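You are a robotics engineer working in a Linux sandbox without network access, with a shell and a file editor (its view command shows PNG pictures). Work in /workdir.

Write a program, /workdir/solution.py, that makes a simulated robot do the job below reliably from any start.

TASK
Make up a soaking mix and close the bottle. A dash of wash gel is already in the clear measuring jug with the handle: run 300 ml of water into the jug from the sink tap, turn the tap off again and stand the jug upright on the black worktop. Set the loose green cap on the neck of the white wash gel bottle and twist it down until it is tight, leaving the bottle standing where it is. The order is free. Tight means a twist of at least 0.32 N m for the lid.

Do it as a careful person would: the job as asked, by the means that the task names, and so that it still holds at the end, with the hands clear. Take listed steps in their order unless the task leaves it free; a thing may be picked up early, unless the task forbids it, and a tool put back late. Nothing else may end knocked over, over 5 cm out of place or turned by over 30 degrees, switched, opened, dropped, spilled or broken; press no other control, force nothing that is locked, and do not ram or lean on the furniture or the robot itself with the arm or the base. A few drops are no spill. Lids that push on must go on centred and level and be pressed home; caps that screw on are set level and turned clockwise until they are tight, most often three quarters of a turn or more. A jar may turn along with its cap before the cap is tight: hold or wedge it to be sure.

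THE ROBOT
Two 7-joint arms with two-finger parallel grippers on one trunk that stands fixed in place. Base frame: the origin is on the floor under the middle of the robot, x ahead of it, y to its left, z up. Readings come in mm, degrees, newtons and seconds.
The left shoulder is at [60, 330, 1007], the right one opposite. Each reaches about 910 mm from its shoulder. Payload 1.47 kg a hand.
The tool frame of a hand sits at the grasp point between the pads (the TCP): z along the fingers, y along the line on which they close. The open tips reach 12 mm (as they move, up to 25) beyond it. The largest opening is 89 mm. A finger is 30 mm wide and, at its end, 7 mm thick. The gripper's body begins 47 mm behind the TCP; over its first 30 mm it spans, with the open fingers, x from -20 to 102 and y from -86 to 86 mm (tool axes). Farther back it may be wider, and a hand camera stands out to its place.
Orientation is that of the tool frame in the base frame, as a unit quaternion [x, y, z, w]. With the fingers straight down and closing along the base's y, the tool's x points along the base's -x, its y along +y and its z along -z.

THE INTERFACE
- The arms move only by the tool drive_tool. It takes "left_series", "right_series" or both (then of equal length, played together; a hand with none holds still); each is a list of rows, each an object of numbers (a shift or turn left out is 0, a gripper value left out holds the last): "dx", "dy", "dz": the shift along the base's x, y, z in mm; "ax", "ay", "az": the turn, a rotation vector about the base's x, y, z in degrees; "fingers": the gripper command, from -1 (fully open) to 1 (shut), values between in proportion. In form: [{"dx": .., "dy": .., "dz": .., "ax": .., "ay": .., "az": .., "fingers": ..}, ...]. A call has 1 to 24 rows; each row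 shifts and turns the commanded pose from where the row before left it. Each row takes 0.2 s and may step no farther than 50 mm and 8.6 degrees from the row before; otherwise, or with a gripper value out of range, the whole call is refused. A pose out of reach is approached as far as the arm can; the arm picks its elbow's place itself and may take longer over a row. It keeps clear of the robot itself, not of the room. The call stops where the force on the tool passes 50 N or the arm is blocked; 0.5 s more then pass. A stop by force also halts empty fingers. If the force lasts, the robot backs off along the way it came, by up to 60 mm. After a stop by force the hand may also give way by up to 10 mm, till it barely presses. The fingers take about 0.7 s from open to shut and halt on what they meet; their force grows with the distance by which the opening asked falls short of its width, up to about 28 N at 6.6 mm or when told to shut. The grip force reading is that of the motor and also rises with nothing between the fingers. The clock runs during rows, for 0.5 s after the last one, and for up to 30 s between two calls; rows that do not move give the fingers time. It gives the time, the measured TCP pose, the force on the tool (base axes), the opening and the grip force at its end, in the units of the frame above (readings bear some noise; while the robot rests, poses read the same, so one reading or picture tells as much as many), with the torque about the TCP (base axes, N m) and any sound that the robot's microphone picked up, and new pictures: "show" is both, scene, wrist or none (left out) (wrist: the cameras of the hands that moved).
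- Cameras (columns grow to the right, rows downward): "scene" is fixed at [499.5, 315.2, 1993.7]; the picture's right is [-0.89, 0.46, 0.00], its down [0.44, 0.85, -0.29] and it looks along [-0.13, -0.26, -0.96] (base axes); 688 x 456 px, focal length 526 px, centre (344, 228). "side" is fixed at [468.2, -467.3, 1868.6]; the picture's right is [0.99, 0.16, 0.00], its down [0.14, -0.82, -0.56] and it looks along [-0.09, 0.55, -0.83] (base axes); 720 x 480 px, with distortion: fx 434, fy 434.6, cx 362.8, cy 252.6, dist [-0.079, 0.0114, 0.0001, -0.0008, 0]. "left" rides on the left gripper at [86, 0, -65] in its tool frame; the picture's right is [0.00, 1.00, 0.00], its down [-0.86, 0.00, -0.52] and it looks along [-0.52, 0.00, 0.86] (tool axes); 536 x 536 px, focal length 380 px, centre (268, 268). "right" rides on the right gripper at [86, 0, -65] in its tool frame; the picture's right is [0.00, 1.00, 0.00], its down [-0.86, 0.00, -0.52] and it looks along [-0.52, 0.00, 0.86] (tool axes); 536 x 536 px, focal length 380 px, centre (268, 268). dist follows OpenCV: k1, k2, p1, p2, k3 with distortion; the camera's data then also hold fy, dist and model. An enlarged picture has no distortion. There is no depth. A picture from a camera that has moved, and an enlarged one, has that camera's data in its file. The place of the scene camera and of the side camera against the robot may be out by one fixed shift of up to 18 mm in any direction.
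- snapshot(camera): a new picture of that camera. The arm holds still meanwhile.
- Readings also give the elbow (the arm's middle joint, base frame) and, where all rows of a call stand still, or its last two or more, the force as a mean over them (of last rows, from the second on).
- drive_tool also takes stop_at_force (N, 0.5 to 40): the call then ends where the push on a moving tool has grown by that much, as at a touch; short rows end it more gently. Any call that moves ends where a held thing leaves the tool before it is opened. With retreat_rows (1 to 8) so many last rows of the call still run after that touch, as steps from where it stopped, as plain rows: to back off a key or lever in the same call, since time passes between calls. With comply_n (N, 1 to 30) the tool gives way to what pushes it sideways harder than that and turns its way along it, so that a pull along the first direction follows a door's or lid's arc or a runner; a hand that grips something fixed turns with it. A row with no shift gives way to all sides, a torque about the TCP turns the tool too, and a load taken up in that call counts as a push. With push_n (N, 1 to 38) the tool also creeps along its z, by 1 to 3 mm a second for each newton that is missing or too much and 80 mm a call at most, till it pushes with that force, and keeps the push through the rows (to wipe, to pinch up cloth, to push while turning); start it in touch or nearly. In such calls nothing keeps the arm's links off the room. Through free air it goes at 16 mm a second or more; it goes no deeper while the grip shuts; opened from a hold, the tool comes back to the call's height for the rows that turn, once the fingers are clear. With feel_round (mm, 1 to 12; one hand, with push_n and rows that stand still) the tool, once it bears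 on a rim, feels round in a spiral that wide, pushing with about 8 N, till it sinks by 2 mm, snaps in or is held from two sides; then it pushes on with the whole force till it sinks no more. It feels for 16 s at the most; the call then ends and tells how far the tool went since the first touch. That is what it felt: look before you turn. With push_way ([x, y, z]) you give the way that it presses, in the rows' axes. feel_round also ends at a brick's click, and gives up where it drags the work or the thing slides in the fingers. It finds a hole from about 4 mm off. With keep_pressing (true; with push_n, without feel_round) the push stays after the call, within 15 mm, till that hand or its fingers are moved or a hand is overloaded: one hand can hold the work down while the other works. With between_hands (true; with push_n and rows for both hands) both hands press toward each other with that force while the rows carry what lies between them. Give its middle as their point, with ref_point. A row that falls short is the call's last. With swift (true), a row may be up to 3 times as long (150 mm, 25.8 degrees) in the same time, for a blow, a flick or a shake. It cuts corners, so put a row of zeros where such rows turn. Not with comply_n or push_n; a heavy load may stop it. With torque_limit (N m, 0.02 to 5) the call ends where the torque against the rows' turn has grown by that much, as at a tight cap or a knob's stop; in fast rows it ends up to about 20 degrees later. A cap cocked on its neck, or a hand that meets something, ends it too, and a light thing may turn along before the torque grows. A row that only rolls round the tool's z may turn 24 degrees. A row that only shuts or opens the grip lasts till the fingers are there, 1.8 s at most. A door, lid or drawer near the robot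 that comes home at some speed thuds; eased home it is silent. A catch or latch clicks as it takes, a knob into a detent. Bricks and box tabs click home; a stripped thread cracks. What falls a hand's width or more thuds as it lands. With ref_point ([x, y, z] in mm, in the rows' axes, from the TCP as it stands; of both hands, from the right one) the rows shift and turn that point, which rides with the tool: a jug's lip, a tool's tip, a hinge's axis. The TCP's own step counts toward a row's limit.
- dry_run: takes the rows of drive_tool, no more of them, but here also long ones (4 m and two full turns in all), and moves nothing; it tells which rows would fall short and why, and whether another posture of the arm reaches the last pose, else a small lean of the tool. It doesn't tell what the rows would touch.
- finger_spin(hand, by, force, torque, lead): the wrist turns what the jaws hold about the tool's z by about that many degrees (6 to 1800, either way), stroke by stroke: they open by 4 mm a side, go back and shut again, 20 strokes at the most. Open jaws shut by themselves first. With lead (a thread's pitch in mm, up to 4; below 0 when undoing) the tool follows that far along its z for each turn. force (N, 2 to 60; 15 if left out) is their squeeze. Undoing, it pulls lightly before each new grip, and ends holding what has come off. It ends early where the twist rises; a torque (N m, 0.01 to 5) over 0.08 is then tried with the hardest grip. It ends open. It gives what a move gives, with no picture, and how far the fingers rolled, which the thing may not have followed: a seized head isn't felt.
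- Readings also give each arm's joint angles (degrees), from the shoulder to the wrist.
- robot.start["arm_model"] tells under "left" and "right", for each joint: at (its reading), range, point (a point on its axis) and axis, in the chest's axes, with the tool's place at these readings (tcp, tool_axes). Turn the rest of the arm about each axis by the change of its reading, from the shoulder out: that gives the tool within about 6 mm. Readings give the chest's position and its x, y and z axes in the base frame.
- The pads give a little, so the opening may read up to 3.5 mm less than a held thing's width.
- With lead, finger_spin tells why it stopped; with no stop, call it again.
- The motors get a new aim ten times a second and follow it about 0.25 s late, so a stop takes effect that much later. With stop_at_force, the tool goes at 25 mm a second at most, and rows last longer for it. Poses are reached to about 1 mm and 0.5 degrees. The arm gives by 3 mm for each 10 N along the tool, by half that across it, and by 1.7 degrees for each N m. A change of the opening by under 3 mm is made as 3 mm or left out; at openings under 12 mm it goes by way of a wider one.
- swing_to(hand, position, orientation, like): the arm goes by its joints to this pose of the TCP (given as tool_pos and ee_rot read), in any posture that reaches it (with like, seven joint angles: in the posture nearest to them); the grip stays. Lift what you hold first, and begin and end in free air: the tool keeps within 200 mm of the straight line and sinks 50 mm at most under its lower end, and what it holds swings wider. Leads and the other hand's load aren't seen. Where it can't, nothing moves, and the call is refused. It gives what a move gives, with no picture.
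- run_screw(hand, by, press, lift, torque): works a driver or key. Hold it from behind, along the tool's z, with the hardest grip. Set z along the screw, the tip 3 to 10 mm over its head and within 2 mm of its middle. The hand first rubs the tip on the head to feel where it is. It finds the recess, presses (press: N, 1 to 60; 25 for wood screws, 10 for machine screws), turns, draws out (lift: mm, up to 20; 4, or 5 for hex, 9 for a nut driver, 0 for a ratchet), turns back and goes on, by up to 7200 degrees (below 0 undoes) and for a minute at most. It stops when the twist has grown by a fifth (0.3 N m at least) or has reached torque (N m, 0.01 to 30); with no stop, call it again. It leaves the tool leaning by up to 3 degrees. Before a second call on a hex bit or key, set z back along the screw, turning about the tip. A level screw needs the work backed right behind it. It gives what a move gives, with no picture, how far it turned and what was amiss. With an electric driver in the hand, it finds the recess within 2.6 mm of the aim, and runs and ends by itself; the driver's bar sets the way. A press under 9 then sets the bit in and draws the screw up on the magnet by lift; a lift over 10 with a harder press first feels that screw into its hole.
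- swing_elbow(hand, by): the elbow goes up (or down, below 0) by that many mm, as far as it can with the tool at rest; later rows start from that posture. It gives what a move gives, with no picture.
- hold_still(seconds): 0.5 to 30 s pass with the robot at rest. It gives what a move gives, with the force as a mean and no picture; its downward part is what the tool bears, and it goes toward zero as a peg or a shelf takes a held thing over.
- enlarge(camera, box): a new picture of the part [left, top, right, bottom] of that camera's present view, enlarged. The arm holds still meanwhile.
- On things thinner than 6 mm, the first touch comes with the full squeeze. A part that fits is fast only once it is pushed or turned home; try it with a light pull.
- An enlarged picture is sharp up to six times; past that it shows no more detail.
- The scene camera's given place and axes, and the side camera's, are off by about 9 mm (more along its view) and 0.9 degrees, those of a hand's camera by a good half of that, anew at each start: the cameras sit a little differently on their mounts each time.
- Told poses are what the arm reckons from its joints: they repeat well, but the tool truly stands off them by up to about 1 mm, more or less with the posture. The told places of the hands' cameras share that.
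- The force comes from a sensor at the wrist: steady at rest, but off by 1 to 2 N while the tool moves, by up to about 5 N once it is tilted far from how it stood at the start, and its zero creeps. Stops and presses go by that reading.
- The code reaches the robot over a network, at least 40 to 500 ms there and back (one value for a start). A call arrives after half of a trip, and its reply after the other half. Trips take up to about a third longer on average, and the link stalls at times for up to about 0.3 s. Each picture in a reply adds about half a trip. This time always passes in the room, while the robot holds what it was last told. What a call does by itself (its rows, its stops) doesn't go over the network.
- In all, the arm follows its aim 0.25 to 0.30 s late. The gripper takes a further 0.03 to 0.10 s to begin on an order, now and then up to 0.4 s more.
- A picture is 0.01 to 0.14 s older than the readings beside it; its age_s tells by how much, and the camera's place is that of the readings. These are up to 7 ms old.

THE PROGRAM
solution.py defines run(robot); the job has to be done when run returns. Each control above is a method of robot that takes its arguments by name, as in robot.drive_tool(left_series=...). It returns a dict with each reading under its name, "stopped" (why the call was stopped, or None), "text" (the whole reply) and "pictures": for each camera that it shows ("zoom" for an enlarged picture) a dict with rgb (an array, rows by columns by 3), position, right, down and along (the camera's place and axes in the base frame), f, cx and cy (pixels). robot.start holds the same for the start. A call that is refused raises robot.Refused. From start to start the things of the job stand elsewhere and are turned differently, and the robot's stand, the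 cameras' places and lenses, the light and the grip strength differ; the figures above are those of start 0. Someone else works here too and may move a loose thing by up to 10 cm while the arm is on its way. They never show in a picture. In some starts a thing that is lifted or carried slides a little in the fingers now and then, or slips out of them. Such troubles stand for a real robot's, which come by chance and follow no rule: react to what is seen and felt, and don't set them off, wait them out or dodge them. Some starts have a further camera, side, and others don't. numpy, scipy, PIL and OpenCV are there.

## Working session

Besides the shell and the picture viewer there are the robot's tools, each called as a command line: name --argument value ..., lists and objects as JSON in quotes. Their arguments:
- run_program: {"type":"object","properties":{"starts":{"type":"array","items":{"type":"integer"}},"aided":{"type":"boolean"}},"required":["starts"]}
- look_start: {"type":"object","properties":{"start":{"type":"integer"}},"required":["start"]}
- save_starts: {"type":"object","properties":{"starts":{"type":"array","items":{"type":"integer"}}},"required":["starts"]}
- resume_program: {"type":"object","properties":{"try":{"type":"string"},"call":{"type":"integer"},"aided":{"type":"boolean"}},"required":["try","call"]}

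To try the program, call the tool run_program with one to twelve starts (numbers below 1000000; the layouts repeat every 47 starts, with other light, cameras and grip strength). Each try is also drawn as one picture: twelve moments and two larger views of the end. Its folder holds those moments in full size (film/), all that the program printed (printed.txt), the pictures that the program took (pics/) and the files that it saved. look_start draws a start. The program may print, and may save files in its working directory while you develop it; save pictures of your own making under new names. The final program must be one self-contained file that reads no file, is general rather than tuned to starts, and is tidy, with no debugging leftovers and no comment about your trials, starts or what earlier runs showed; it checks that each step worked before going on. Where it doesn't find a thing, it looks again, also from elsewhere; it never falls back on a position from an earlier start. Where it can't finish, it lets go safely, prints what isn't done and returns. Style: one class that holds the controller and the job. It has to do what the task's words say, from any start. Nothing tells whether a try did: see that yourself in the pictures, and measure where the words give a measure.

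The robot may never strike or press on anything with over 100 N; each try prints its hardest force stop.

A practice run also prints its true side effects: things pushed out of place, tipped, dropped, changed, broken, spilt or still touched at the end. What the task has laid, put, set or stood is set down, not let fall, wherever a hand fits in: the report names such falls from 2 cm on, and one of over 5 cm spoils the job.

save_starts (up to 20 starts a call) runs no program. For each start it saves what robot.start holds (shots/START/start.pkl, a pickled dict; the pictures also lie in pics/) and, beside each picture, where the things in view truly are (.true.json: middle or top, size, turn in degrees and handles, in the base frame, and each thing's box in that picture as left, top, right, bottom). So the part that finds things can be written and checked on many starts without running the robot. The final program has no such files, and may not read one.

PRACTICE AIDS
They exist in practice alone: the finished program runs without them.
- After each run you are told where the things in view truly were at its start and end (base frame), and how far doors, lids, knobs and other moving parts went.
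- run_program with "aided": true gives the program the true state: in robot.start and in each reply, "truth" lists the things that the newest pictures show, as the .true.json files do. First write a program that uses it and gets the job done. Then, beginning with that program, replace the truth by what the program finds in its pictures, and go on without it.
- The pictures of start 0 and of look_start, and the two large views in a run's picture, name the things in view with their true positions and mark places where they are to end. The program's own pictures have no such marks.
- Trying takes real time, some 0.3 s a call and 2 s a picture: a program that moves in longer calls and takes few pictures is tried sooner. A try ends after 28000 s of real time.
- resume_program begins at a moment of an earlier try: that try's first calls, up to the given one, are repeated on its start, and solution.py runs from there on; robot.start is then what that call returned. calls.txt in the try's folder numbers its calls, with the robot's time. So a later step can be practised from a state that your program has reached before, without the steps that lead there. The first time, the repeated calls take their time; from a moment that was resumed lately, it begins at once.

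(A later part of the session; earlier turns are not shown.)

```bash
cd /workdir && cat mk.sh && wc -l src/*.py && cat src/a_head.py src/b_see.py
```

```text
#!/bin/bash
cd /workdir
cat src/[a-z]_*.py "$@" > solution.py && python3 -m py_compile solution.py
  174 src/a_head.py
  159 src/b_see.py
  217 src/c_ctrl.py
  160 src/d_see.py
  123 src/e_jug.py
  268 src/f_cap.py
    4 src/z_run.py
 1105 total
"""Runs 300 ml of tap water into the measuring jug and screws the cap onto the wash gel bottle.

Lengths are in mm, angles in degrees, forces in N and torques in N m. A pose is a pair (place, axes).
"""
import itertools
import time

import cv2
import numpy as np
from scipy.spatial.transform import Rotation

LEFT, RIGHT = "left", "right"
JUG, BOTTLE, CAPPED, CAP, CUP, TAP = "jug", "bottle", "capped bottle", "cap", "cup", "tap"
UP = np.array([0.0, 0.0, 1.0])

# The job.
WATER, WATER_TOLERANCE, WATER_WEIGHT = 300.0, 8.0, 0.00981
TIGHT = 0.32
ATTEMPTS = 5

# Capping: tilts of the hand, openings that hold the cap, aims round the neck's centre, and the push of the palm.
CAP_TILTS, CAP_WIDTHS = (0, 15, 25, 35, 45), (34, 42)
CAP_AIMS = [(0, 0), (0, 0), (1, 0), (-0.5, 0.9), (-0.5, -0.9), (1, 1.7), (-2, 0), (1, -1.7)]
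PALM_PUSH = 45.5

# The robot: the widest opening, how far the arm gives for each newton, the place of the force sensor, a hand camera's
# place and axes (right, down, along) in the tool frame, and the least bend of the elbow that a plan may ask for.
OPEN, GIVE = 88.8, 0.85
SENSOR_PLACE = np.array([0.0, 0.0, -165.0])
CAMERA_PLACE = np.array([86.0, 0.0, -65.0])
CAMERA_AXES = np.array([[0.0, 1.0, 0.0], [-0.856, 0.0, -0.517], [-0.517, 0.0, 0.856]]).T
ELBOW_STRAIGHT = 30.0

# In the tool frame: the middle of the palm's edge, and the edges of an open finger that the hand's camera sees.
PALM_EDGE = np.array([-19.0, 0.0, -47.0])
FINGER_EDGES = np.array([((-14.7, 44.4, -22), (-14.7, 44.4, 7)), ((-9, 44.5, 11.4), (10, 44.5, 11.4)),
                         ((14, 47, 11.9), (14, 50.5, 11.9)), ((15, 51.7, 9), (15, 51.7, 1)),
                         ((15, 52.25, -3.5), (15, 52.7, -14))])

# Ways between two poses: the least height in between, and the share by which both ends are drawn to the shoulder.
DETOURS = [(0, 0), (1200, 0), (1290, 0), (1290, 0.2), (1380, 0.2)]

# Where the hand cameras look from (eye, target and facing), in rounds; a later round is for what is still missing.
SINK_VIEWS = [[((470, -260, 1430), (600, -230, 920), 0), ((560, -400, 1420), (690, -240, 920), 15)],
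              [((430, -150, 1430), (640, -260, 920), 0), ((430, -420, 1430), (620, -300, 920), 25)]]
WORKTOP_VIEWS = [[((420, 380, 1420), (450, 390, 920), 0), ((580, 390, 1390), (630, 400, 920), 0),
                  ((580, 130, 1390), (630, 100, 920), -20), ((420, 110, 1420), (450, 80, 920), -20)],
                 [((450, 0, 1400), (540, -60, 920), -40), ((600, 260, 1380), (790, 250, 920), 0),
                  ((380, 250, 1420), (390, 250, 920), 0), ((420, 540, 1410), (450, 620, 920), 20),
                  ((570, 520, 1380), (700, 620, 920), 20)]]
PARKING = {LEFT: WORKTOP_VIEWS[0][0], RIGHT: SINK_VIEWS[0][1]}

# The loose things: radii, and heights above the floor as they stand on the worktop.
WORKTOP = 920.0
JUG_RADIUS, JUG_TOP, JUG_TAPER = 52.5, 1050.0, 3.5
JUG_HANDLE = [((55, 0, 1030), (90, 0, 1030), 8), ((90, 0, 1030), (90, 0, 955), 8)]
BOTTLE_RADIUS, BOTTLE_SHOULDER, MOUTH_RADIUS, NECK_TOP, CAPPED_TOP = 33.0, 1050.0, 14.6, 1118.0, 1123.0
COLLAR_RADIUS, COLLAR_TOP = 18.0, 1100.0
CAP_RADIUS, CAP_HEIGHT, CAP_OVERLAP = 19.0, 16.0, 9.5
CUP_RADIUS, CUP_TOP = 30.0, 990.0

# The sink unit in its own frame: the origin is on the floor under the tap, and x points to the back wall.
SINK_TOP, SINK, BASIN = 922.0, (-367, 99, -282, 184), (-335, -61, -245, 147)
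SPOUT = (-217, -22, 1124)
LEVER_PIVOT, LEVER_GRIP = (0, -59, 992), (-69, -59, 1008)
LEVER_GRIP_AXES = Rotation.from_euler("yx", (30, -120), degrees=True).as_matrix()
TAP_BEND = [(-108.5 * (1 - np.cos(a)), -11 * (1 - np.cos(a)), 1130 + 104 * np.sin(a)) for a in np.linspace(0, np.pi, 7)]
TAP_RODS = [((0, 0, 920), (0, 0, 1030), 22), ((0, 0, 1030), TAP_BEND[0], 12), ((0, 0, 992), (0, -52, 992), 20),
            ((0, -59, 1000), (-83, -59, 1008), 12)] + [(a, b, 12) for a, b in zip(TAP_BEND, TAP_BEND[1:])]
SOAP_DISH, SOAP_RADIUS = (20, -155, 990), 62.0
BACK_WALL, SIDE_WALL, SHELF_FRONT, SHELF_BOTTOM = 109.0, -394.0, -131.0, 1560.0
STANDS = [(x, y, 0) for x in range(-340, 1, 40) for y in range(360, 881, 40)]


def unit(v):
    v = np.asarray(v, float)
    return v / np.maximum(np.linalg.norm(v, axis=-1, keepdims=True), 1e-9)


def heading(angle):
    """The level unit vector (or vectors) at this azimuth."""
    a = np.radians(angle)
    return np.stack([np.cos(a), np.sin(a), np.zeros_like(a)], -1)


def azimuth(v):
    return float(np.degrees(np.arctan2(v[1], v[0])))


def wrap(angle):
    return (angle + 180) % 360 - 180


def turn(vector):
    """The rotation matrix of a rotation vector."""
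    return cv2.Rodrigues(np.radians(np.asarray(vector, float)))[0]


def turn_between(start, end):
    """The rotation vector that takes one orientation to another."""
    return Rotation.from_matrix(end @ start.T).as_rotvec(degrees=True)


def placed(points, place):
    """Points of a thing's own frame in the base frame; the place is x, y and the turn about the vertical."""
    return np.asarray(points, float) @ turn(UP * place[2]).T + (place[0], place[1], 0)


def pose_of(place):
    return np.r_[place[:2], 0.0], turn(UP * place[2])


def shifted(pose, by):
    return pose[0] + by, pose[1]


def backed(pose, by):
    """The pose drawn back along its fingers."""
    return shifted(pose, -by * pose[1][:, 2])


def swivelled(pose, centre, rotation):
    """The pose after a turn about a point."""
    return centre + turn(rotation) @ (pose[0] - centre), turn(rotation) @ pose[1]


def leaning(facing, tilt):
    """A tool that points down with its camera on the side `facing`, its tips swung that way by `tilt`."""
    return turn(UP * facing) @ turn((0, -tilt, 0)) @ np.diag([1.0, -1.0, -1.0])


def looking(eye, target, facing):
    """The tool pose that has its camera at `eye`, aimed at `target`, with the picture's top toward `facing`."""
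    along = unit(np.subtract(target, eye))
    down = unit(along * (along @ heading(facing)) - heading(facing))
    axes = np.array([np.cross(down, along), down, along]).T @ CAMERA_AXES.T
    return np.asarray(eye, float) - axes @ CAMERA_PLACE, axes


def glide(start, end, long_way=False, step=35.0, swivel=7.0):
    """The poses on the straight way to another pose; a turn about the vertical keeps a held thing level."""
    (p0, a0), (p1, a1) = start, end
    twist = wrap(2 * azimuth(Rotation.from_matrix(a1 @ a0.T).as_quat()[:1:-1]))
    swing = turn_between(a0, turn(-UP * twist) @ a1)
    if long_way:
        twist -= np.copysign(360.0, twist)
    n = int(max(np.linalg.norm(p1 - p0) / step, np.hypot(np.linalg.norm(swing), twist) / swivel)) + 1
    return [(p0 + (p1 - p0) * t, turn(UP * twist * t) @ turn(swing * t) @ a0) for t in np.arange(1, n + 1) / n]


def tip_depth(gap):
    """How far the finger tips reach past the TCP at this opening."""
    return np.sqrt(55.0 ** 2 - (gap / 2 - 9) ** 2) - 30.2


def hand_balls(gap):
    """Balls (x, y, z, radius) in the tool frame that cover the hand at this opening."""
    tip = tip_depth(gap)
    balls = [(93, 0, -82, 22), (62, 0, -106, 13), (-38, 0, -102, 25), (0, 0, -70, 28), (0, 0, -170, 52),
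             (0, 0, -215, 46), (0, 0, -252, 46)]
    for side in (-1, 1):
        for x in (-10, 10):
            balls.append((x, side * (gap / 2 + 3.5), tip - 6, 6))
            balls += [(x, side * (gap / 2 + 6.5), tip - back, 7.5) for back in (19, 31, 43)]
        balls += [(0, side * (gap / 2 + 12), tip - 56, 15), (0, side * (42 + 0.38 * gap), -46 - 0.25 * gap, 13),
                  (0, side * 30, -70, 29), (0, side * 26, -100, 34), (0, side * 20, -128, 40)]
    return np.array(balls, float)


def jug_balls(place, grip):
    """Balls in the tool frame that cover the jug standing at `place` in a hand at the pose `grip`."""
    points = [heading(a) * (32 + z / 14) + UP * (WORKTOP + z) for a in range(0, 360, 45) for z in (15, 48, 82, 115)]
    points += [(85, 0, z) for z in (960, 985, 1010, 1030)]
    return np.c_[(placed(points, place) - grip[0]) @ grip[1], np.full(len(points), 15.0)]


# ---- Seeing. An outline is an array of points with their tangents, running anticlockwise as the camera sees it.
# A mark is an outline with the layer of the picture that shows it, and how it shows there.

def circle(radius, height, n=48):
    angles = np.arange(n) * 360 / n
    return np.c_[heading(angles) * radius + UP * height, heading(angles + 90)]


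def segments(ends, spacing):
    parts = []
    for start, end in np.array(ends, float):
        points = np.linspace(start, end, int(np.linalg.norm(end - start) / spacing) + 2)
        parts.append(np.c_[points, np.broadcast_to(unit(end - start), points.shape)])
    return np.concatenate(parts)


def rectangle(front, back, right, left, height, corner):
    """The straight parts of a level rectangle with round corners."""
    corners = np.array([(front, right, height), (back, right, height), (back, left, height), (front, left, height)])
    sides = zip(corners, np.roll(corners, -1, 0))
    return segments([(a + corner * unit(b - a), b - corner * unit(b - a)) for a, b in sides], 30)


def moved(outline, pose):
    return np.c_[outline[:, :3] @ pose[1].T + pose[0], outline[:, 3:] @ pose[1].T]


def bright_line(inside, middle, outside):
    return middle - np.maximum(inside, outside)


def more_inside(inside, _, outside):
    return inside - outside


def less_inside(inside, _, outside):
    return outside - inside


def develop(rgb):
    """The layers of a picture: its brightness, its greenness, and the level of light that both are judged by."""
    rgb = cv2.GaussianBlur(np.float32(rgb), (0, 0), 0.6)
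    grey = rgb.mean(2)
    red, green, blue = np.moveaxis(rgb / np.median((rgb + 1) / (grey[..., None] + 1), (0, 1)), 2, 0)
    return dict(grey=grey, green=green - (red + blue) / 2, level=cv2.GaussianBlur(grey, (0, 0), 3) + 15)


def sample(view, layer, points):
    """A layer's values where a two-dimensional array of points appears in the view; NaN outside the picture."""
    x, y, depth = np.moveaxis(np.float32((points - view["eye"]) @ view["axes"]), -1, 0)
    scale = np.where(depth > 1, view["f"] / np.maximum(depth, 1), np.float32(1e4))
    return cv2.remap(view[layer], x * scale + (view["cx"] - 0.5), y * scale + (view["cy"] - 0.5), cv2.INTER_LINEAR,
                     borderMode=cv2.BORDER_CONSTANT, borderValue=np.nan)


def find_edges(view, outline, layer, shows, reach):
    """For each point of an outline: the way across it, the size of a pixel there, and how many pixels off and how
    clear (0 to 1) the best edge within reach is."""
    points, tangents = outline[:, :3], outline[:, 3:]
    rays = points - view["eye"]
    across, pixel = unit(np.cross(rays, tangents)), rays @ view["axes"][:, 2] / view["f"]
    width = int(6 + 5 / pixel.mean()) if shows is bright_line else 5
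    offsets = np.arange(-4 * reach - width, 4 * reach + width + 1) / 4
    grid = points[:, None] + np.einsum("n,m,nk->nmk", pixel, offsets, across)
    profiles = np.mean([sample(view, layer, grid + (tangents * pixel[:, None] * k)[:, None]) for k in (-1.5, 0, 1.5)], 0)
    response = np.nan_to_num(shows(profiles[:, :-2 * width], profiles[:, width:-width], profiles[:, 2 * width:]))
    level = np.nan_to_num(sample(view, "level", points[:, None])[:, 0], nan=np.inf)
    best = response.argmax(1)
    clear = np.tanh(np.maximum(response.max(1), 0) / level * 6) * (best > 0) * (best < 8 * reach)
    return across, pixel, offsets[width:-width][best], clear


def align(view, marks, pose, freedom, reaches):
    """Fits marks, given in a frame at `pose`, to the view. The frame may shift along and turn about its own axes by
    about `freedom`. Returns its pose and the share of the marks that is seen there."""
    spread, change, fitted = np.r_[freedom, 0.7], np.zeros(7), pose
    for reach in reaches:
        rows, misses, clears = [], [], []
        for outline, layer, shows in marks:
            across, pixel, miss, clear = find_edges(view, moved(outline, fitted), layer, shows, reach)
            across = across @ fitted[1] / pixel[:, None]
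            rows.append(np.c_[across, np.radians(np.cross(outline[:, :3], across)), np.ones(len(pixel))])
            misses.append(miss)
            clears.append(clear)
        rows, clears = np.concatenate(rows), np.concatenate(clears)
        misses = np.concatenate(misses) + rows[:, :6] @ change[:6]
        for tolerance in np.geomspace(reach, 0.3 + reach / 8, 6):
            weights = clears / (1 + ((misses - rows @ change) / tolerance) ** 2) ** 2
            weighted = (rows * spread).T * weights / (0.3 + tolerance)
            change = spread * np.linalg.solve(weighted @ (rows * spread) + np.eye(7), weighted @ misses)
        fitted = pose[0] + pose[1] @ change[:3], pose[1] @ turn(change[3:6])
    return fitted, np.mean(clears * (np.abs(misses - rows @ change) < 1.5))


def marks_of(name, eye=None):
    """How a thing shows from above, in its own frame. Given the eye's place there, only the most exact marks."""
    if name == TAP:
        return [(rectangle(*BASIN, SINK_TOP, 45), "grey", less_inside),
                (rectangle(*SINK, SINK_TOP, 20), "grey", more_inside)]
    if name == JUG:
        return [(circle(JUG_RADIUS + 1, JUG_TOP - 1), "grey", bright_line)]
    if name == CUP:
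        return [(circle(CUP_RADIUS, CUP_TOP - 1), "grey", bright_line)]
    if name == BOTTLE:
        mouth = [(circle(MOUTH_RADIUS, NECK_TOP), "grey", less_inside)]
        return mouth + [(circle(COLLAR_RADIUS, COLLAR_TOP), "green", bright_line)] * (eye is None)
    top = WORKTOP + CAP_HEIGHT if name == CAP else CAPPED_TOP
    outline = circle(CAP_RADIUS - 0.5, top)
    if eye is not None:
        outline[np.sum((eye - outline[:, :3])[:, :2] * outline[:, :2], 1) > 0, 2] -= CAP_HEIGHT - 0.5
    return [(outline, "green", more_inside)]


def search(view, marks, centre, reach, step):
    """The place within reach of a centre where these level marks show best, and how well (0 to 1)."""
    size, scores = 2 * int(reach / step) + 1, []
    for outline, layer, shows in marks:
        outline = outline[::max(len(outline) // 24, 1)]
        outward = np.cross(outline[:, 3:], UP)[:, :2] * 2.2
        cells = np.rint([outline[:, :2] / step + k * outward for k in (-1, 0, 1)]).astype(int)
        margin = np.abs(cells).max()
        line = (np.arange(size + 2 * margin) - size // 2 - margin) * step
        grid = np.stack(np.broadcast_arrays(centre[0] + line[:, None], centre[1] + line, outline[0, 2]), -1)
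        plan, gain = sample(view, layer, grid), 5 / sample(view, "level", grid)
        score = np.zeros((size, size), np.float32)
        for three in np.moveaxis(cells + margin, 1, 0):
            windows = [np.s_[i:i + size, j:j + size] for i, j in three]
            score += np.fmin(np.fmax(shows(*(plan[w] for w in windows)) * gain[windows[1]], 0), 1)
        scores.append(score / len(outline))
    score = cv2.GaussianBlur(np.prod(scores, 0) ** (1 / len(scores)), (3, 3), 0.6)
    best = np.unravel_index(score.argmax(), score.shape)
    return centre[:2] + (np.array(best) - size // 2) * step, float(score[best])


def locate(view, name, near=None):
    """The place of a standing thing in this view, anywhere or near a place, and the share of it that is seen."""
    marks, along = marks_of(name), view["axes"][:, 2]
    drop = view["eye"][2] - marks[0][0][0, 2]
    centre, reach = (view["eye"] - along * drop / along[2], 0.75 * drop) if near is None else (near, 40)
    spot, score = search(view, marks, centre, reach, max(drop / 230, 0.8))
    spot = np.r_[spot, 0.0]
    (spot, axes), share = align(view, marks_of(name, view["eye"] - spot), pose_of(spot),
                                (4, 4, 0, 0, 0, 2 * (name == TAP)), (8, 5, 3))
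    return np.r_[spot[:2], azimuth(axes[:, 0])], min(share, 2.5 * score)


def handle_azimuth(views, place):
    """The side of the jug on which its handle shows as a bright bar."""
    angles, score = np.arange(0, 360, 2.0), 0.0
    bar = segments([rod[:2] for rod in JUG_HANDLE], 7)[1:]
    outlines = np.array([moved(bar, pose_of((*place[:2], angle))) for angle in angles])
    for view in views:
        points = outlines[..., :3]
        across = unit(np.cross(points - view["eye"], outlines[..., 3:])) * 11
        response = bright_line(*(sample(view, "grey", points + k * across) for k in (-1, 0, 1)))
        score += np.nansum(np.tanh(2 * response / sample(view, "level", points)), 1)
    return angles[np.argmax(score + np.roll(score, 1) + np.roll(score, -1))]
```

```bash
cd /workdir && cat src/c_ctrl.py src/d_see.py
```

```text
class SoakingMix:
    """The controller of both arms, and the job. A step that goes wrong raises RuntimeError."""

    def __init__(self, robot):
        self.robot = robot
        self.state = robot.start
        chest, chest_axes = np.array(self.state["chest position"]), np.array(self.state["chest axes"])
        self.arms = {hand: dict(at=np.array(m["at"]), limits=np.array(m["range"]).T,
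                                points=chest + np.array(m["point"]) @ chest_axes,
                                axes=unit(np.array(m["axis"]) @ chest_axes),
                                tcp=chest + np.array(m["tcp"]) @ chest_axes,
                                tool=(np.array(m["tool_axes"]) @ chest_axes).T)
                     for hand, m in robot.start["arm_model"].items()}
        self.mounts = {}        # of each hand's camera: its pose in the tool frame
        self.places = {}        # of each standing thing: x, y and its turn
        self.ways_out = {}      # of each hand that is at a thing: the opening and the shift that free it
        self.held = None        # what the left hand carries: its name, where it stood, and the pose that took it
        self.water = 0.0
        self.tap_is_shut = True
        self.cap_is_on = False
        self.tightness = 0.0

    # ---- Readings and plain moves

    def reading(self, hand, name):
        return np.array(self.state[f"{hand}_{name}"], float)

    def pose(self, hand):
        return self.reading(hand, "tool_pos"), Rotation.from_quat(self.reading(hand, "ee_rot")).as_matrix()

    def posture(self, hand):
        return self.pose(hand), self.reading(hand, "joint angles")

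    def gap(self, hand):
        return float(self.reading(hand, "finger_gap"))

    def rest(self, seconds=0.5):
        self.state = self.robot.hold_still(seconds=seconds)

    def force(self, hand, seconds=0.5):
        """The mean upward force on the resting tool."""
        self.rest(seconds)
        return self.reading(hand, "mean force")[2]

    @staticmethod
    def row(shift=(0, 0, 0), rotation=(0, 0, 0)):
        return dict(zip(("dx", "dy", "dz", "ax", "ay", "az"), map(float, (*shift, *rotation))))

    def drive(self, hand, rows, **options):
        """Plays rows of any number. Returns why they were stopped, or None."""
        for first in range(0, len(rows), 24):
            self.state = self.robot.drive_tool(**{f"{hand}_series": rows[first:first + 24]}, **options)
            if self.state["stopped"]:
                break
        return self.state["stopped"]

    def follow(self, hand, poses, **options):
        """Goes through these poses. Returns why it was stopped, or None."""
        poses = [self.pose(hand)] + list(poses)
        rows = [self.row(p1 - p0, turn_between(a0, a1)) for (p0, a0), (p1, a1) in zip(poses, poses[1:])]
        return self.drive(hand, rows, **options)

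    def move(self, hand, pose, step=15.0, **options):
        """Goes straight to a pose. Returns why it was stopped, or None."""
        return self.follow(hand, glide(self.pose(hand), pose, step=step), **options)

    def settle(self, hand, pose, within):
        """Trims the tool's place. Each move lands with some scatter, so only a part of the miss is taken up."""
        for _ in range(5):
            miss = pose[0] - self.pose(hand)[0]
            if np.linalg.norm(miss) < within:
                return
            self.drive(hand, [self.row(miss - unit(miss) * min(np.linalg.norm(miss) / 2, 0.6))])

    def reach_for(self, hand, pose, what):
        """Takes the open fingers straight to a pose at a thing, feeling for anything in the way."""
        start = self.pose(hand)[0]
        stopped = self.move(hand, pose, 5.0, stop_at_force=6.0)
        self.ways_out[hand] = self.gap(hand), start - self.pose(hand)[0]
        if stopped or np.linalg.norm(self.pose(hand)[0] - pose[0]) > 5:
            raise RuntimeError(f"the {hand} hand did not get to the {what}")
        self.settle(hand, pose, 1.0)

    def grasp(self, hand, what, narrowest, widest):
        self.set_fingers(hand, 0)
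        if not narrowest < self.gap(hand) < widest:
            raise RuntimeError(f"the fingers did not close on the {what}")

    def withdraw(self, hand):
        """Opens a hand that is at a thing, and draws it out."""
        if hand in self.ways_out:
            gap, shift = self.ways_out.pop(hand)
            self.set_fingers(hand, gap)
            self.move(hand, shifted(self.pose(hand), shift))

    def swivel(self, hand, centre, rotation, step, **options):
        """Turns the tool about a point, in one call. Returns why it was stopped, or None."""
        n = min(24, int(np.linalg.norm(rotation) / step) + 1)
        return self.drive(hand, [self.row(rotation=rotation / n)] * n,
                          ref_point=(centre - self.pose(hand)[0]).tolist(), **options)

    def set_fingers(self, hand, gap):
        self.drive(hand, [dict(fingers=float(np.clip(1 - 2 * gap / OPEN, -1, 1)))])

    # ---- Kinematics and planning

    def forward(self, hand, joints):
        """The tool's place and axes, and each joint's point and axis, at these joint angles."""
        arm = self.arms[hand]
        rotation, shift, points, axes = np.eye(3), np.zeros(3), [], []
        for point, axis, angle in zip(arm["points"], arm["axes"], joints - arm["at"]):
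            points.append(rotation @ point + shift)
            axes.append(rotation @ axis)
            rotation = rotation @ turn(axis * angle)
            shift = points[-1] - rotation @ point
        return rotation @ arm["tcp"] + shift, rotation @ arm["tool"], np.array(points), np.array(axes)

    def inverse(self, hand, pose, joints):
        """Joint angles close to these that reach the pose clear of the joints' stops, or None."""
        low, high = self.arms[hand]["limits"] + [[8], [-8]]
        low[3] = ELBOW_STRAIGHT
        low, high, start = np.minimum(low, joints), np.maximum(high, joints), joints
        for _ in range(15):
            place, tool, points, axes = self.forward(hand, joints)
            miss = np.r_[(pose[0] - place) / 300, cv2.Rodrigues(pose[1] @ tool.T)[0].ravel()]
            if np.abs(miss).max() < 2e-3:
                return joints if np.abs(joints - start).max() < 35 else None
            jacobian = np.r_[np.cross(axes, place - points).T / 300, axes.T]
            step = np.degrees(jacobian.T @ np.linalg.solve(jacobian @ jacobian.T + 5e-4 * np.eye(6), miss))
            joints = np.clip(joints + step * min(1, 20 / np.abs(step).max()), low, high)
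        return None

    def shoulder(self, hand):
        return self.arms[hand]["points"][1]

    def body(self, hand, pose, joints, balls):
        """The balls of the hand at this pose in the base frame, with balls along the forearm if joints are given."""
        balls = np.c_[pose[0] + balls[:, :3] @ pose[1].T, balls[:, 3]]
        if joints is None:
            return balls
        elbow, wrist = self.forward(hand, joints)[2][3:5]
        return np.r_[balls, np.c_[np.linspace(elbow, wrist, 7), np.full(7, 55.0)]]

    def clearance(self, hand, balls, skip=()):
        """The least distance from these balls to the room, the other arm and the things not named in `skip`."""
        points, other = balls[:, :3], LEFT if hand == RIGHT else RIGHT
        rods = [(b[:3], b[:3], b[3]) for b in self.body(other, *self.posture(other), hand_balls(self.gap(other)))]
        rods += [(self.shoulder(h) - 300 * UP, self.shoulder(h), 75) for h in (LEFT, RIGHT)]
        gaps = [] if WORKTOP in skip else [points[:, 2] - WORKTOP]
        drums = {JUG: [(JUG_RADIUS + 2, JUG_TOP)], CUP: [(CUP_RADIUS, CUP_TOP)],
                 CAP: [(CAP_RADIUS, WORKTOP + CAP_HEIGHT)],
                 BOTTLE: [(BOTTLE_RADIUS, BOTTLE_SHOULDER + 15), (CAP_RADIUS + 3, NECK_TOP + 6)]}
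        drums = [(self.places[name], *size) for name in drums if name in self.places and name not in skip
                 for size in drums[name]]
        for name, shape in ((JUG, JUG_HANDLE), (TAP, TAP_RODS)):
            if name in self.places:
                rods += [(*placed((a, b), self.places[name]), radius) for a, b, radius in shape]
        if TAP in self.places:
            x, y, z = ((points - placed((0, 0, 0), self.places[TAP])) @ turn(UP * self.places[TAP][2])).T
            gaps += [BACK_WALL - x, y - SIDE_WALL, np.maximum(SHELF_FRONT - x, SHELF_BOTTOM - z)]
            drums.append((placed(SOAP_DISH, self.places[TAP]), SOAP_RADIUS, SOAP_DISH[2]))
        for place, radius, top in drums:
            beside = np.linalg.norm(points[:, :2] - place[:2], axis=1) - radius
            gaps.append(np.hypot(np.maximum(beside, 0), np.maximum(points[:, 2] - top, 0)))
        starts, ends, radii = map(np.array, zip(*rods))
        offsets, spans = points[:, None] - starts, ends - starts
        along = np.clip(np.sum(offsets * spans, 2) / np.maximum(np.sum(spans ** 2, 1), 1), 0, 1)
        gaps.append(np.min(np.linalg.norm(offsets - along[..., None] * spans, axis=2) - radii, 1))
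        return np.min(np.min(gaps, 0) - balls[:, 3])

    def trace(self, hand, posture, poses, balls, skip=()):
        """The posture at the end of these poses and the clearance along them; None and -inf if out of reach."""
        joints, bodies = posture[1], []
        for pose in poses:
            joints = self.inverse(hand, pose, joints)
            if joints is None:
                return None, -np.inf
            bodies.append(self.body(hand, pose, joints, balls))
        return (poses[-1], joints), self.clearance(hand, np.concatenate(bodies), skip)

    def straight(self, hand, posture, goal, balls, skip=()):
        """The posture after a straight move, or None if that move is not free."""
        if posture is None:
            return None
        end, room = self.trace(hand, posture, glide(posture[0], goal, step=20.0), balls, skip)
        return end if room > 6 else None

    def route(self, hand, posture, goal, balls):
        """The poses of a free way to the goal, direct or over the things, and the posture there; or two Nones."""
        if posture is None:
            return None, None
        ends = min(self.clearance(hand, self.body(hand, pose, None, balls)) for pose in (posture[0], goal))
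        best, most_room = (None, None), min(6, ends - 2)
        for long_way, (height, pull) in itertools.product((False, True), DETOURS):
            start, end = [(np.r_[(p + (self.shoulder(hand) - p) * pull)[:2], max(p[2], height)], axes)
                          for p, axes in (posture[0], goal)]
            poses = glide(start, end, long_way)
            if height:
                poses = glide(posture[0], start) + poses + glide(end, goal)
            there, room = self.trace(hand, posture, poses, balls)
            if room > most_room:
                best, most_room = (poses, there), room
            if most_room > min(35, ends - 2) and best[0]:
                break
        return best

    def travel(self, hand, goal):
        """Takes the hand, with what it carries, along a free way to the goal."""
        balls = np.r_[hand_balls(self.gap(hand)), self.load()] if hand == LEFT else hand_balls(self.gap(hand))
        poses, _ = self.route(hand, self.posture(hand), goal, balls)
        if poses is None:
            raise RuntimeError(f"the {hand} hand finds no free way")
        stopped = self.follow(hand, poses)
        if stopped or np.linalg.norm(self.pose(hand)[0] - goal[0]) > 10:
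            raise RuntimeError(f"the {hand} hand did not arrive: {stopped}")

    # ---- Looking

    def picture(self, hand):
        """A picture from the resting hand's camera, with the tool's pose."""
        self.rest()
        return self.robot.snapshot(camera=hand)["pictures"][hand], self.pose(hand)

    def view(self, hand, picture, pose):
        eye, axes = self.mounts[hand]
        return dict(picture, **develop(picture["rgb"]), eye=pose[0] + pose[1] @ eye, axes=pose[1] @ axes)

    def calibrate(self, hand, pictures):
        """Finds how a camera sits on its hand from the outline of the open fingers in the mean of its pictures."""
        picture, (place, tool) = pictures[-1]
        eye = (np.array(picture["position"]) - place) @ tool
        axes = tool.T @ np.array([picture[axis] for axis in ("right", "down", "along")]).T
        view = dict(picture, **develop(np.mean([p["rgb"] for p, _ in pictures], 0)), eye=eye, axes=axes)
        outline = segments(np.r_[FINGER_EDGES[:, ::-1], FINGER_EDGES * (1, -1, 1)] - eye, 1.0)
        (origin, rotation), share = align(view, [(outline, "grey", less_inside)], (eye, np.eye(3)),
                                          (5, 5, 5, 0.6, 0.6, 0.6), (45, 30, 15, 6, 3, 3))
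        if share < 0.45:
            raise RuntimeError(f"the {hand} camera does not show the fingers")
        self.mounts[hand] = eye + rotation.T @ (eye - origin), rotation.T @ axes

    def look_round(self, hand, viewpoints):
        """The views from these viewpoints. The first round of a hand also calibrates its camera."""
        pictures = []
        if hand not in self.mounts:
            self.set_fingers(hand, OPEN)
            pictures.append(self.picture(hand))
        for viewpoint in viewpoints:
            self.travel(hand, looking(*viewpoint))
            pictures.append(self.picture(hand))
        if hand not in self.mounts:
            self.calibrate(hand, pictures)
        return [self.view(hand, *picture) for picture in pictures[-len(viewpoints):]]

    def find_sink(self):
        """Finds the sink unit, and with it the tap, from two views that agree."""
        found = []
        for viewpoints in SINK_VIEWS:
            found += [locate(view, TAP) for view in self.look_round(RIGHT, viewpoints)]
            for a, b in itertools.combinations([place for place, share in found if share > 0.3], 2):
                if np.linalg.norm(a - b) < 10:
                    self.places[TAP] = (a + b) / 2
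                    return
        raise RuntimeError("the sink is not to be seen")

    def survey(self, *needed):
        """Finds the loose things on the worktop anew, and whether the cap is on the bottle."""
        sightings = {name: [] for name in (JUG, CUP, CAP, BOTTLE, CAPPED)}
        for viewpoints in WORKTOP_VIEWS:
            for view, name in itertools.product(self.look_round(LEFT, viewpoints), sightings):
                place, share = locate(view, name)
                if share > 0.6:
                    sightings[name].append((share, place, view))
            best = {name: max(seen, key=lambda sighting: sighting[0]) for name, seen in sightings.items() if seen}
            places = {name: place for name, (_, place, _) in best.items()}
            self.cap_is_on = CAPPED in places and BOTTLE not in places and not self.held
            if self.cap_is_on:
                places[BOTTLE] = places[CAPPED]
            places = {name: places[name] for name in (JUG, CUP, BOTTLE, CAP) if name in places}
            if self.cap_is_on or self.held:
                places.pop(CAP, None)
            missing = {JUG, CUP, BOTTLE, *[CAP] * (not self.cap_is_on and not self.held)} - set(places)
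            if not missing:
                break
        if JUG in places:
            places[JUG][2] = handle_azimuth([view for _, _, view in sightings[JUG]], places[JUG])
        self.places = {TAP: self.places[TAP], **places}
        for name in missing.intersection(needed):
            raise RuntimeError(f"the {name} is not to be seen")

    def confirm(self, name):
        """Measures a thing's place from close by with the left camera. Returns the view."""
        view, known = self.view(LEFT, *self.picture(LEFT)), self.places[name]
        place, share = locate(view, CAPPED if name == BOTTLE and self.cap_is_on else name, known)
        if share < 0.4 or np.linalg.norm(place[:2] - known[:2]) > 12:
            raise RuntimeError(f"the {name} is no longer where it was seen")
        self.places[name] = np.r_[place[:2], known[2]]
        return view

    def held_pose(self, height):
        """The pose of the held thing's own point at this height, if it still sits in the fingers as it was taken."""
        _, place, grip = self.held
        tcp, axes = self.pose(LEFT)
        rotation = axes @ grip[1].T
        return tcp + rotation @ (placed((0, 0, height), place) - grip[0]), rotation @ turn(UP * azimuth(grip[1][:, 0]))

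    def jug_slide(self):
        """How far the rim of the held jug is seen to have moved in the fingers."""
        if self.gap(LEFT) < 2:
            raise RuntimeError("the jug has slipped from the fingers")
        view, expected = self.view(LEFT, *self.picture(LEFT)), self.held_pose(JUG_TOP - 1)
        marks = [(circle(JUG_RADIUS + 1, 0, 96), "grey", bright_line)]
        (centre, _), share = align(view, marks, expected, (2, 1, 5, 1, 1, 0), (40, 25, 12, 6))
        return np.linalg.norm(centre - expected[0]) if share > 0.08 else np.inf

    def cap_in_hand(self, view, sag):
        """The centre of the held cap's underside in the tool frame; `sag` is how far it was felt to have sunk."""
        foot, axes = shifted(self.held_pose(WORKTOP), -sag * UP)
        outline = marks_of(CAP, (view["eye"] - foot) @ axes + UP * WORKTOP)[0][0] - np.r_[UP * WORKTOP, 0, 0, 0]
        marks = [(outline[np.abs(outline[:, 1]) < 16.5], "green", more_inside)]
        (seen, _), share = align(view, marks, (foot, axes), (3, 1, 0.5, 0, 1, 0), (25, 12, 5, 3))
        if share < 0.3 or np.linalg.norm(seen - foot) > 7:
            self.set_down()
            raise RuntimeError("the cap has moved in the fingers")
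        return (seen - self.pose(LEFT)[0]) @ self.pose(LEFT)[1]

    # ---- Taking up and setting down, with the left hand

    def take_up(self, name, grip, narrowest, widest):
        self.reach_for(LEFT, grip, name)
        self.grasp(LEFT, name, narrowest, widest)
        self.held = name, self.places.pop(name), self.pose(LEFT)
        del self.ways_out[LEFT]

    def load(self):
        """The balls that cover what the left hand holds, in its tool frame."""
        return jug_balls(*self.held[1:]) if self.held and self.held[0] == JUG else np.zeros((0, 4))

    @staticmethod
    def carried(place, grip, goal, twist):
        """The pose in which a hand that took a thing from `place` by `grip` has it turned, and its frame at `goal`."""
        origin = pose_of(place)[0]
        return shifted(swivelled(grip, origin, UP * twist), goal - origin)

    def plan_stand(self, release):
        """A free place for the held thing, off the ways to the bottle, and the pose that stands it there."""
        _, place, grip = self.held
        loaded, stands = np.r_[hand_balls(self.gap(LEFT)), self.load()], []
        others = [self.places[name][:2] for name in (JUG, BOTTLE, CAP, CUP) if name in self.places]
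        if BOTTLE in self.places:
            others += list(np.linspace(self.places[BOTTLE][:2], self.shoulder(RIGHT)[:2], 12))
        for spot in placed(STANDS, self.places[TAP]):
            room = min([np.linalg.norm(spot[:2] - other) for other in others], default=np.inf)
            stands.append((np.linalg.norm((spot - self.pose(LEFT)[0])[:2]) / 10 - min(room, 170), tuple(spot)))
        for (_, spot), aside in itertools.product(sorted(stands)[:60], (0, -40, 40)):
            twist = azimuth(spot - self.shoulder(LEFT)) + aside - azimuth(grip[1][:, 0])
            down = self.carried(place, grip, np.array(spot), twist)
            above = self.route(LEFT, self.posture(LEFT), shifted(down, 30 * UP), loaded)[1]
            there = self.straight(LEFT, above, down, loaded, [WORKTOP])
            if self.straight(LEFT, there, shifted(down, 65 * UP), hand_balls(release), [WORKTOP]):
                return np.r_[spot[:2], place[2] + twist], down
        raise RuntimeError(f"there is no free place for the {self.held[0]}")

    def set_down(self):
        """Stands what the left hand holds on a free part of the worktop."""
        if self.gap(LEFT) < 2:
            self.held = None
            return
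        release = self.gap(LEFT) + 22
        place, down = self.plan_stand(release)
        self.travel(LEFT, shifted(down, 30 * UP))
        if not self.move(LEFT, shifted(down, -10 * UP), 1.6, stop_at_force=3.0):
            raise RuntimeError(f"the {self.held[0]} was not felt to meet the worktop")
        self.places[self.held[0]], self.held = place, None
        self.ways_out[LEFT] = release, 65 * UP
        self.withdraw(LEFT)
```

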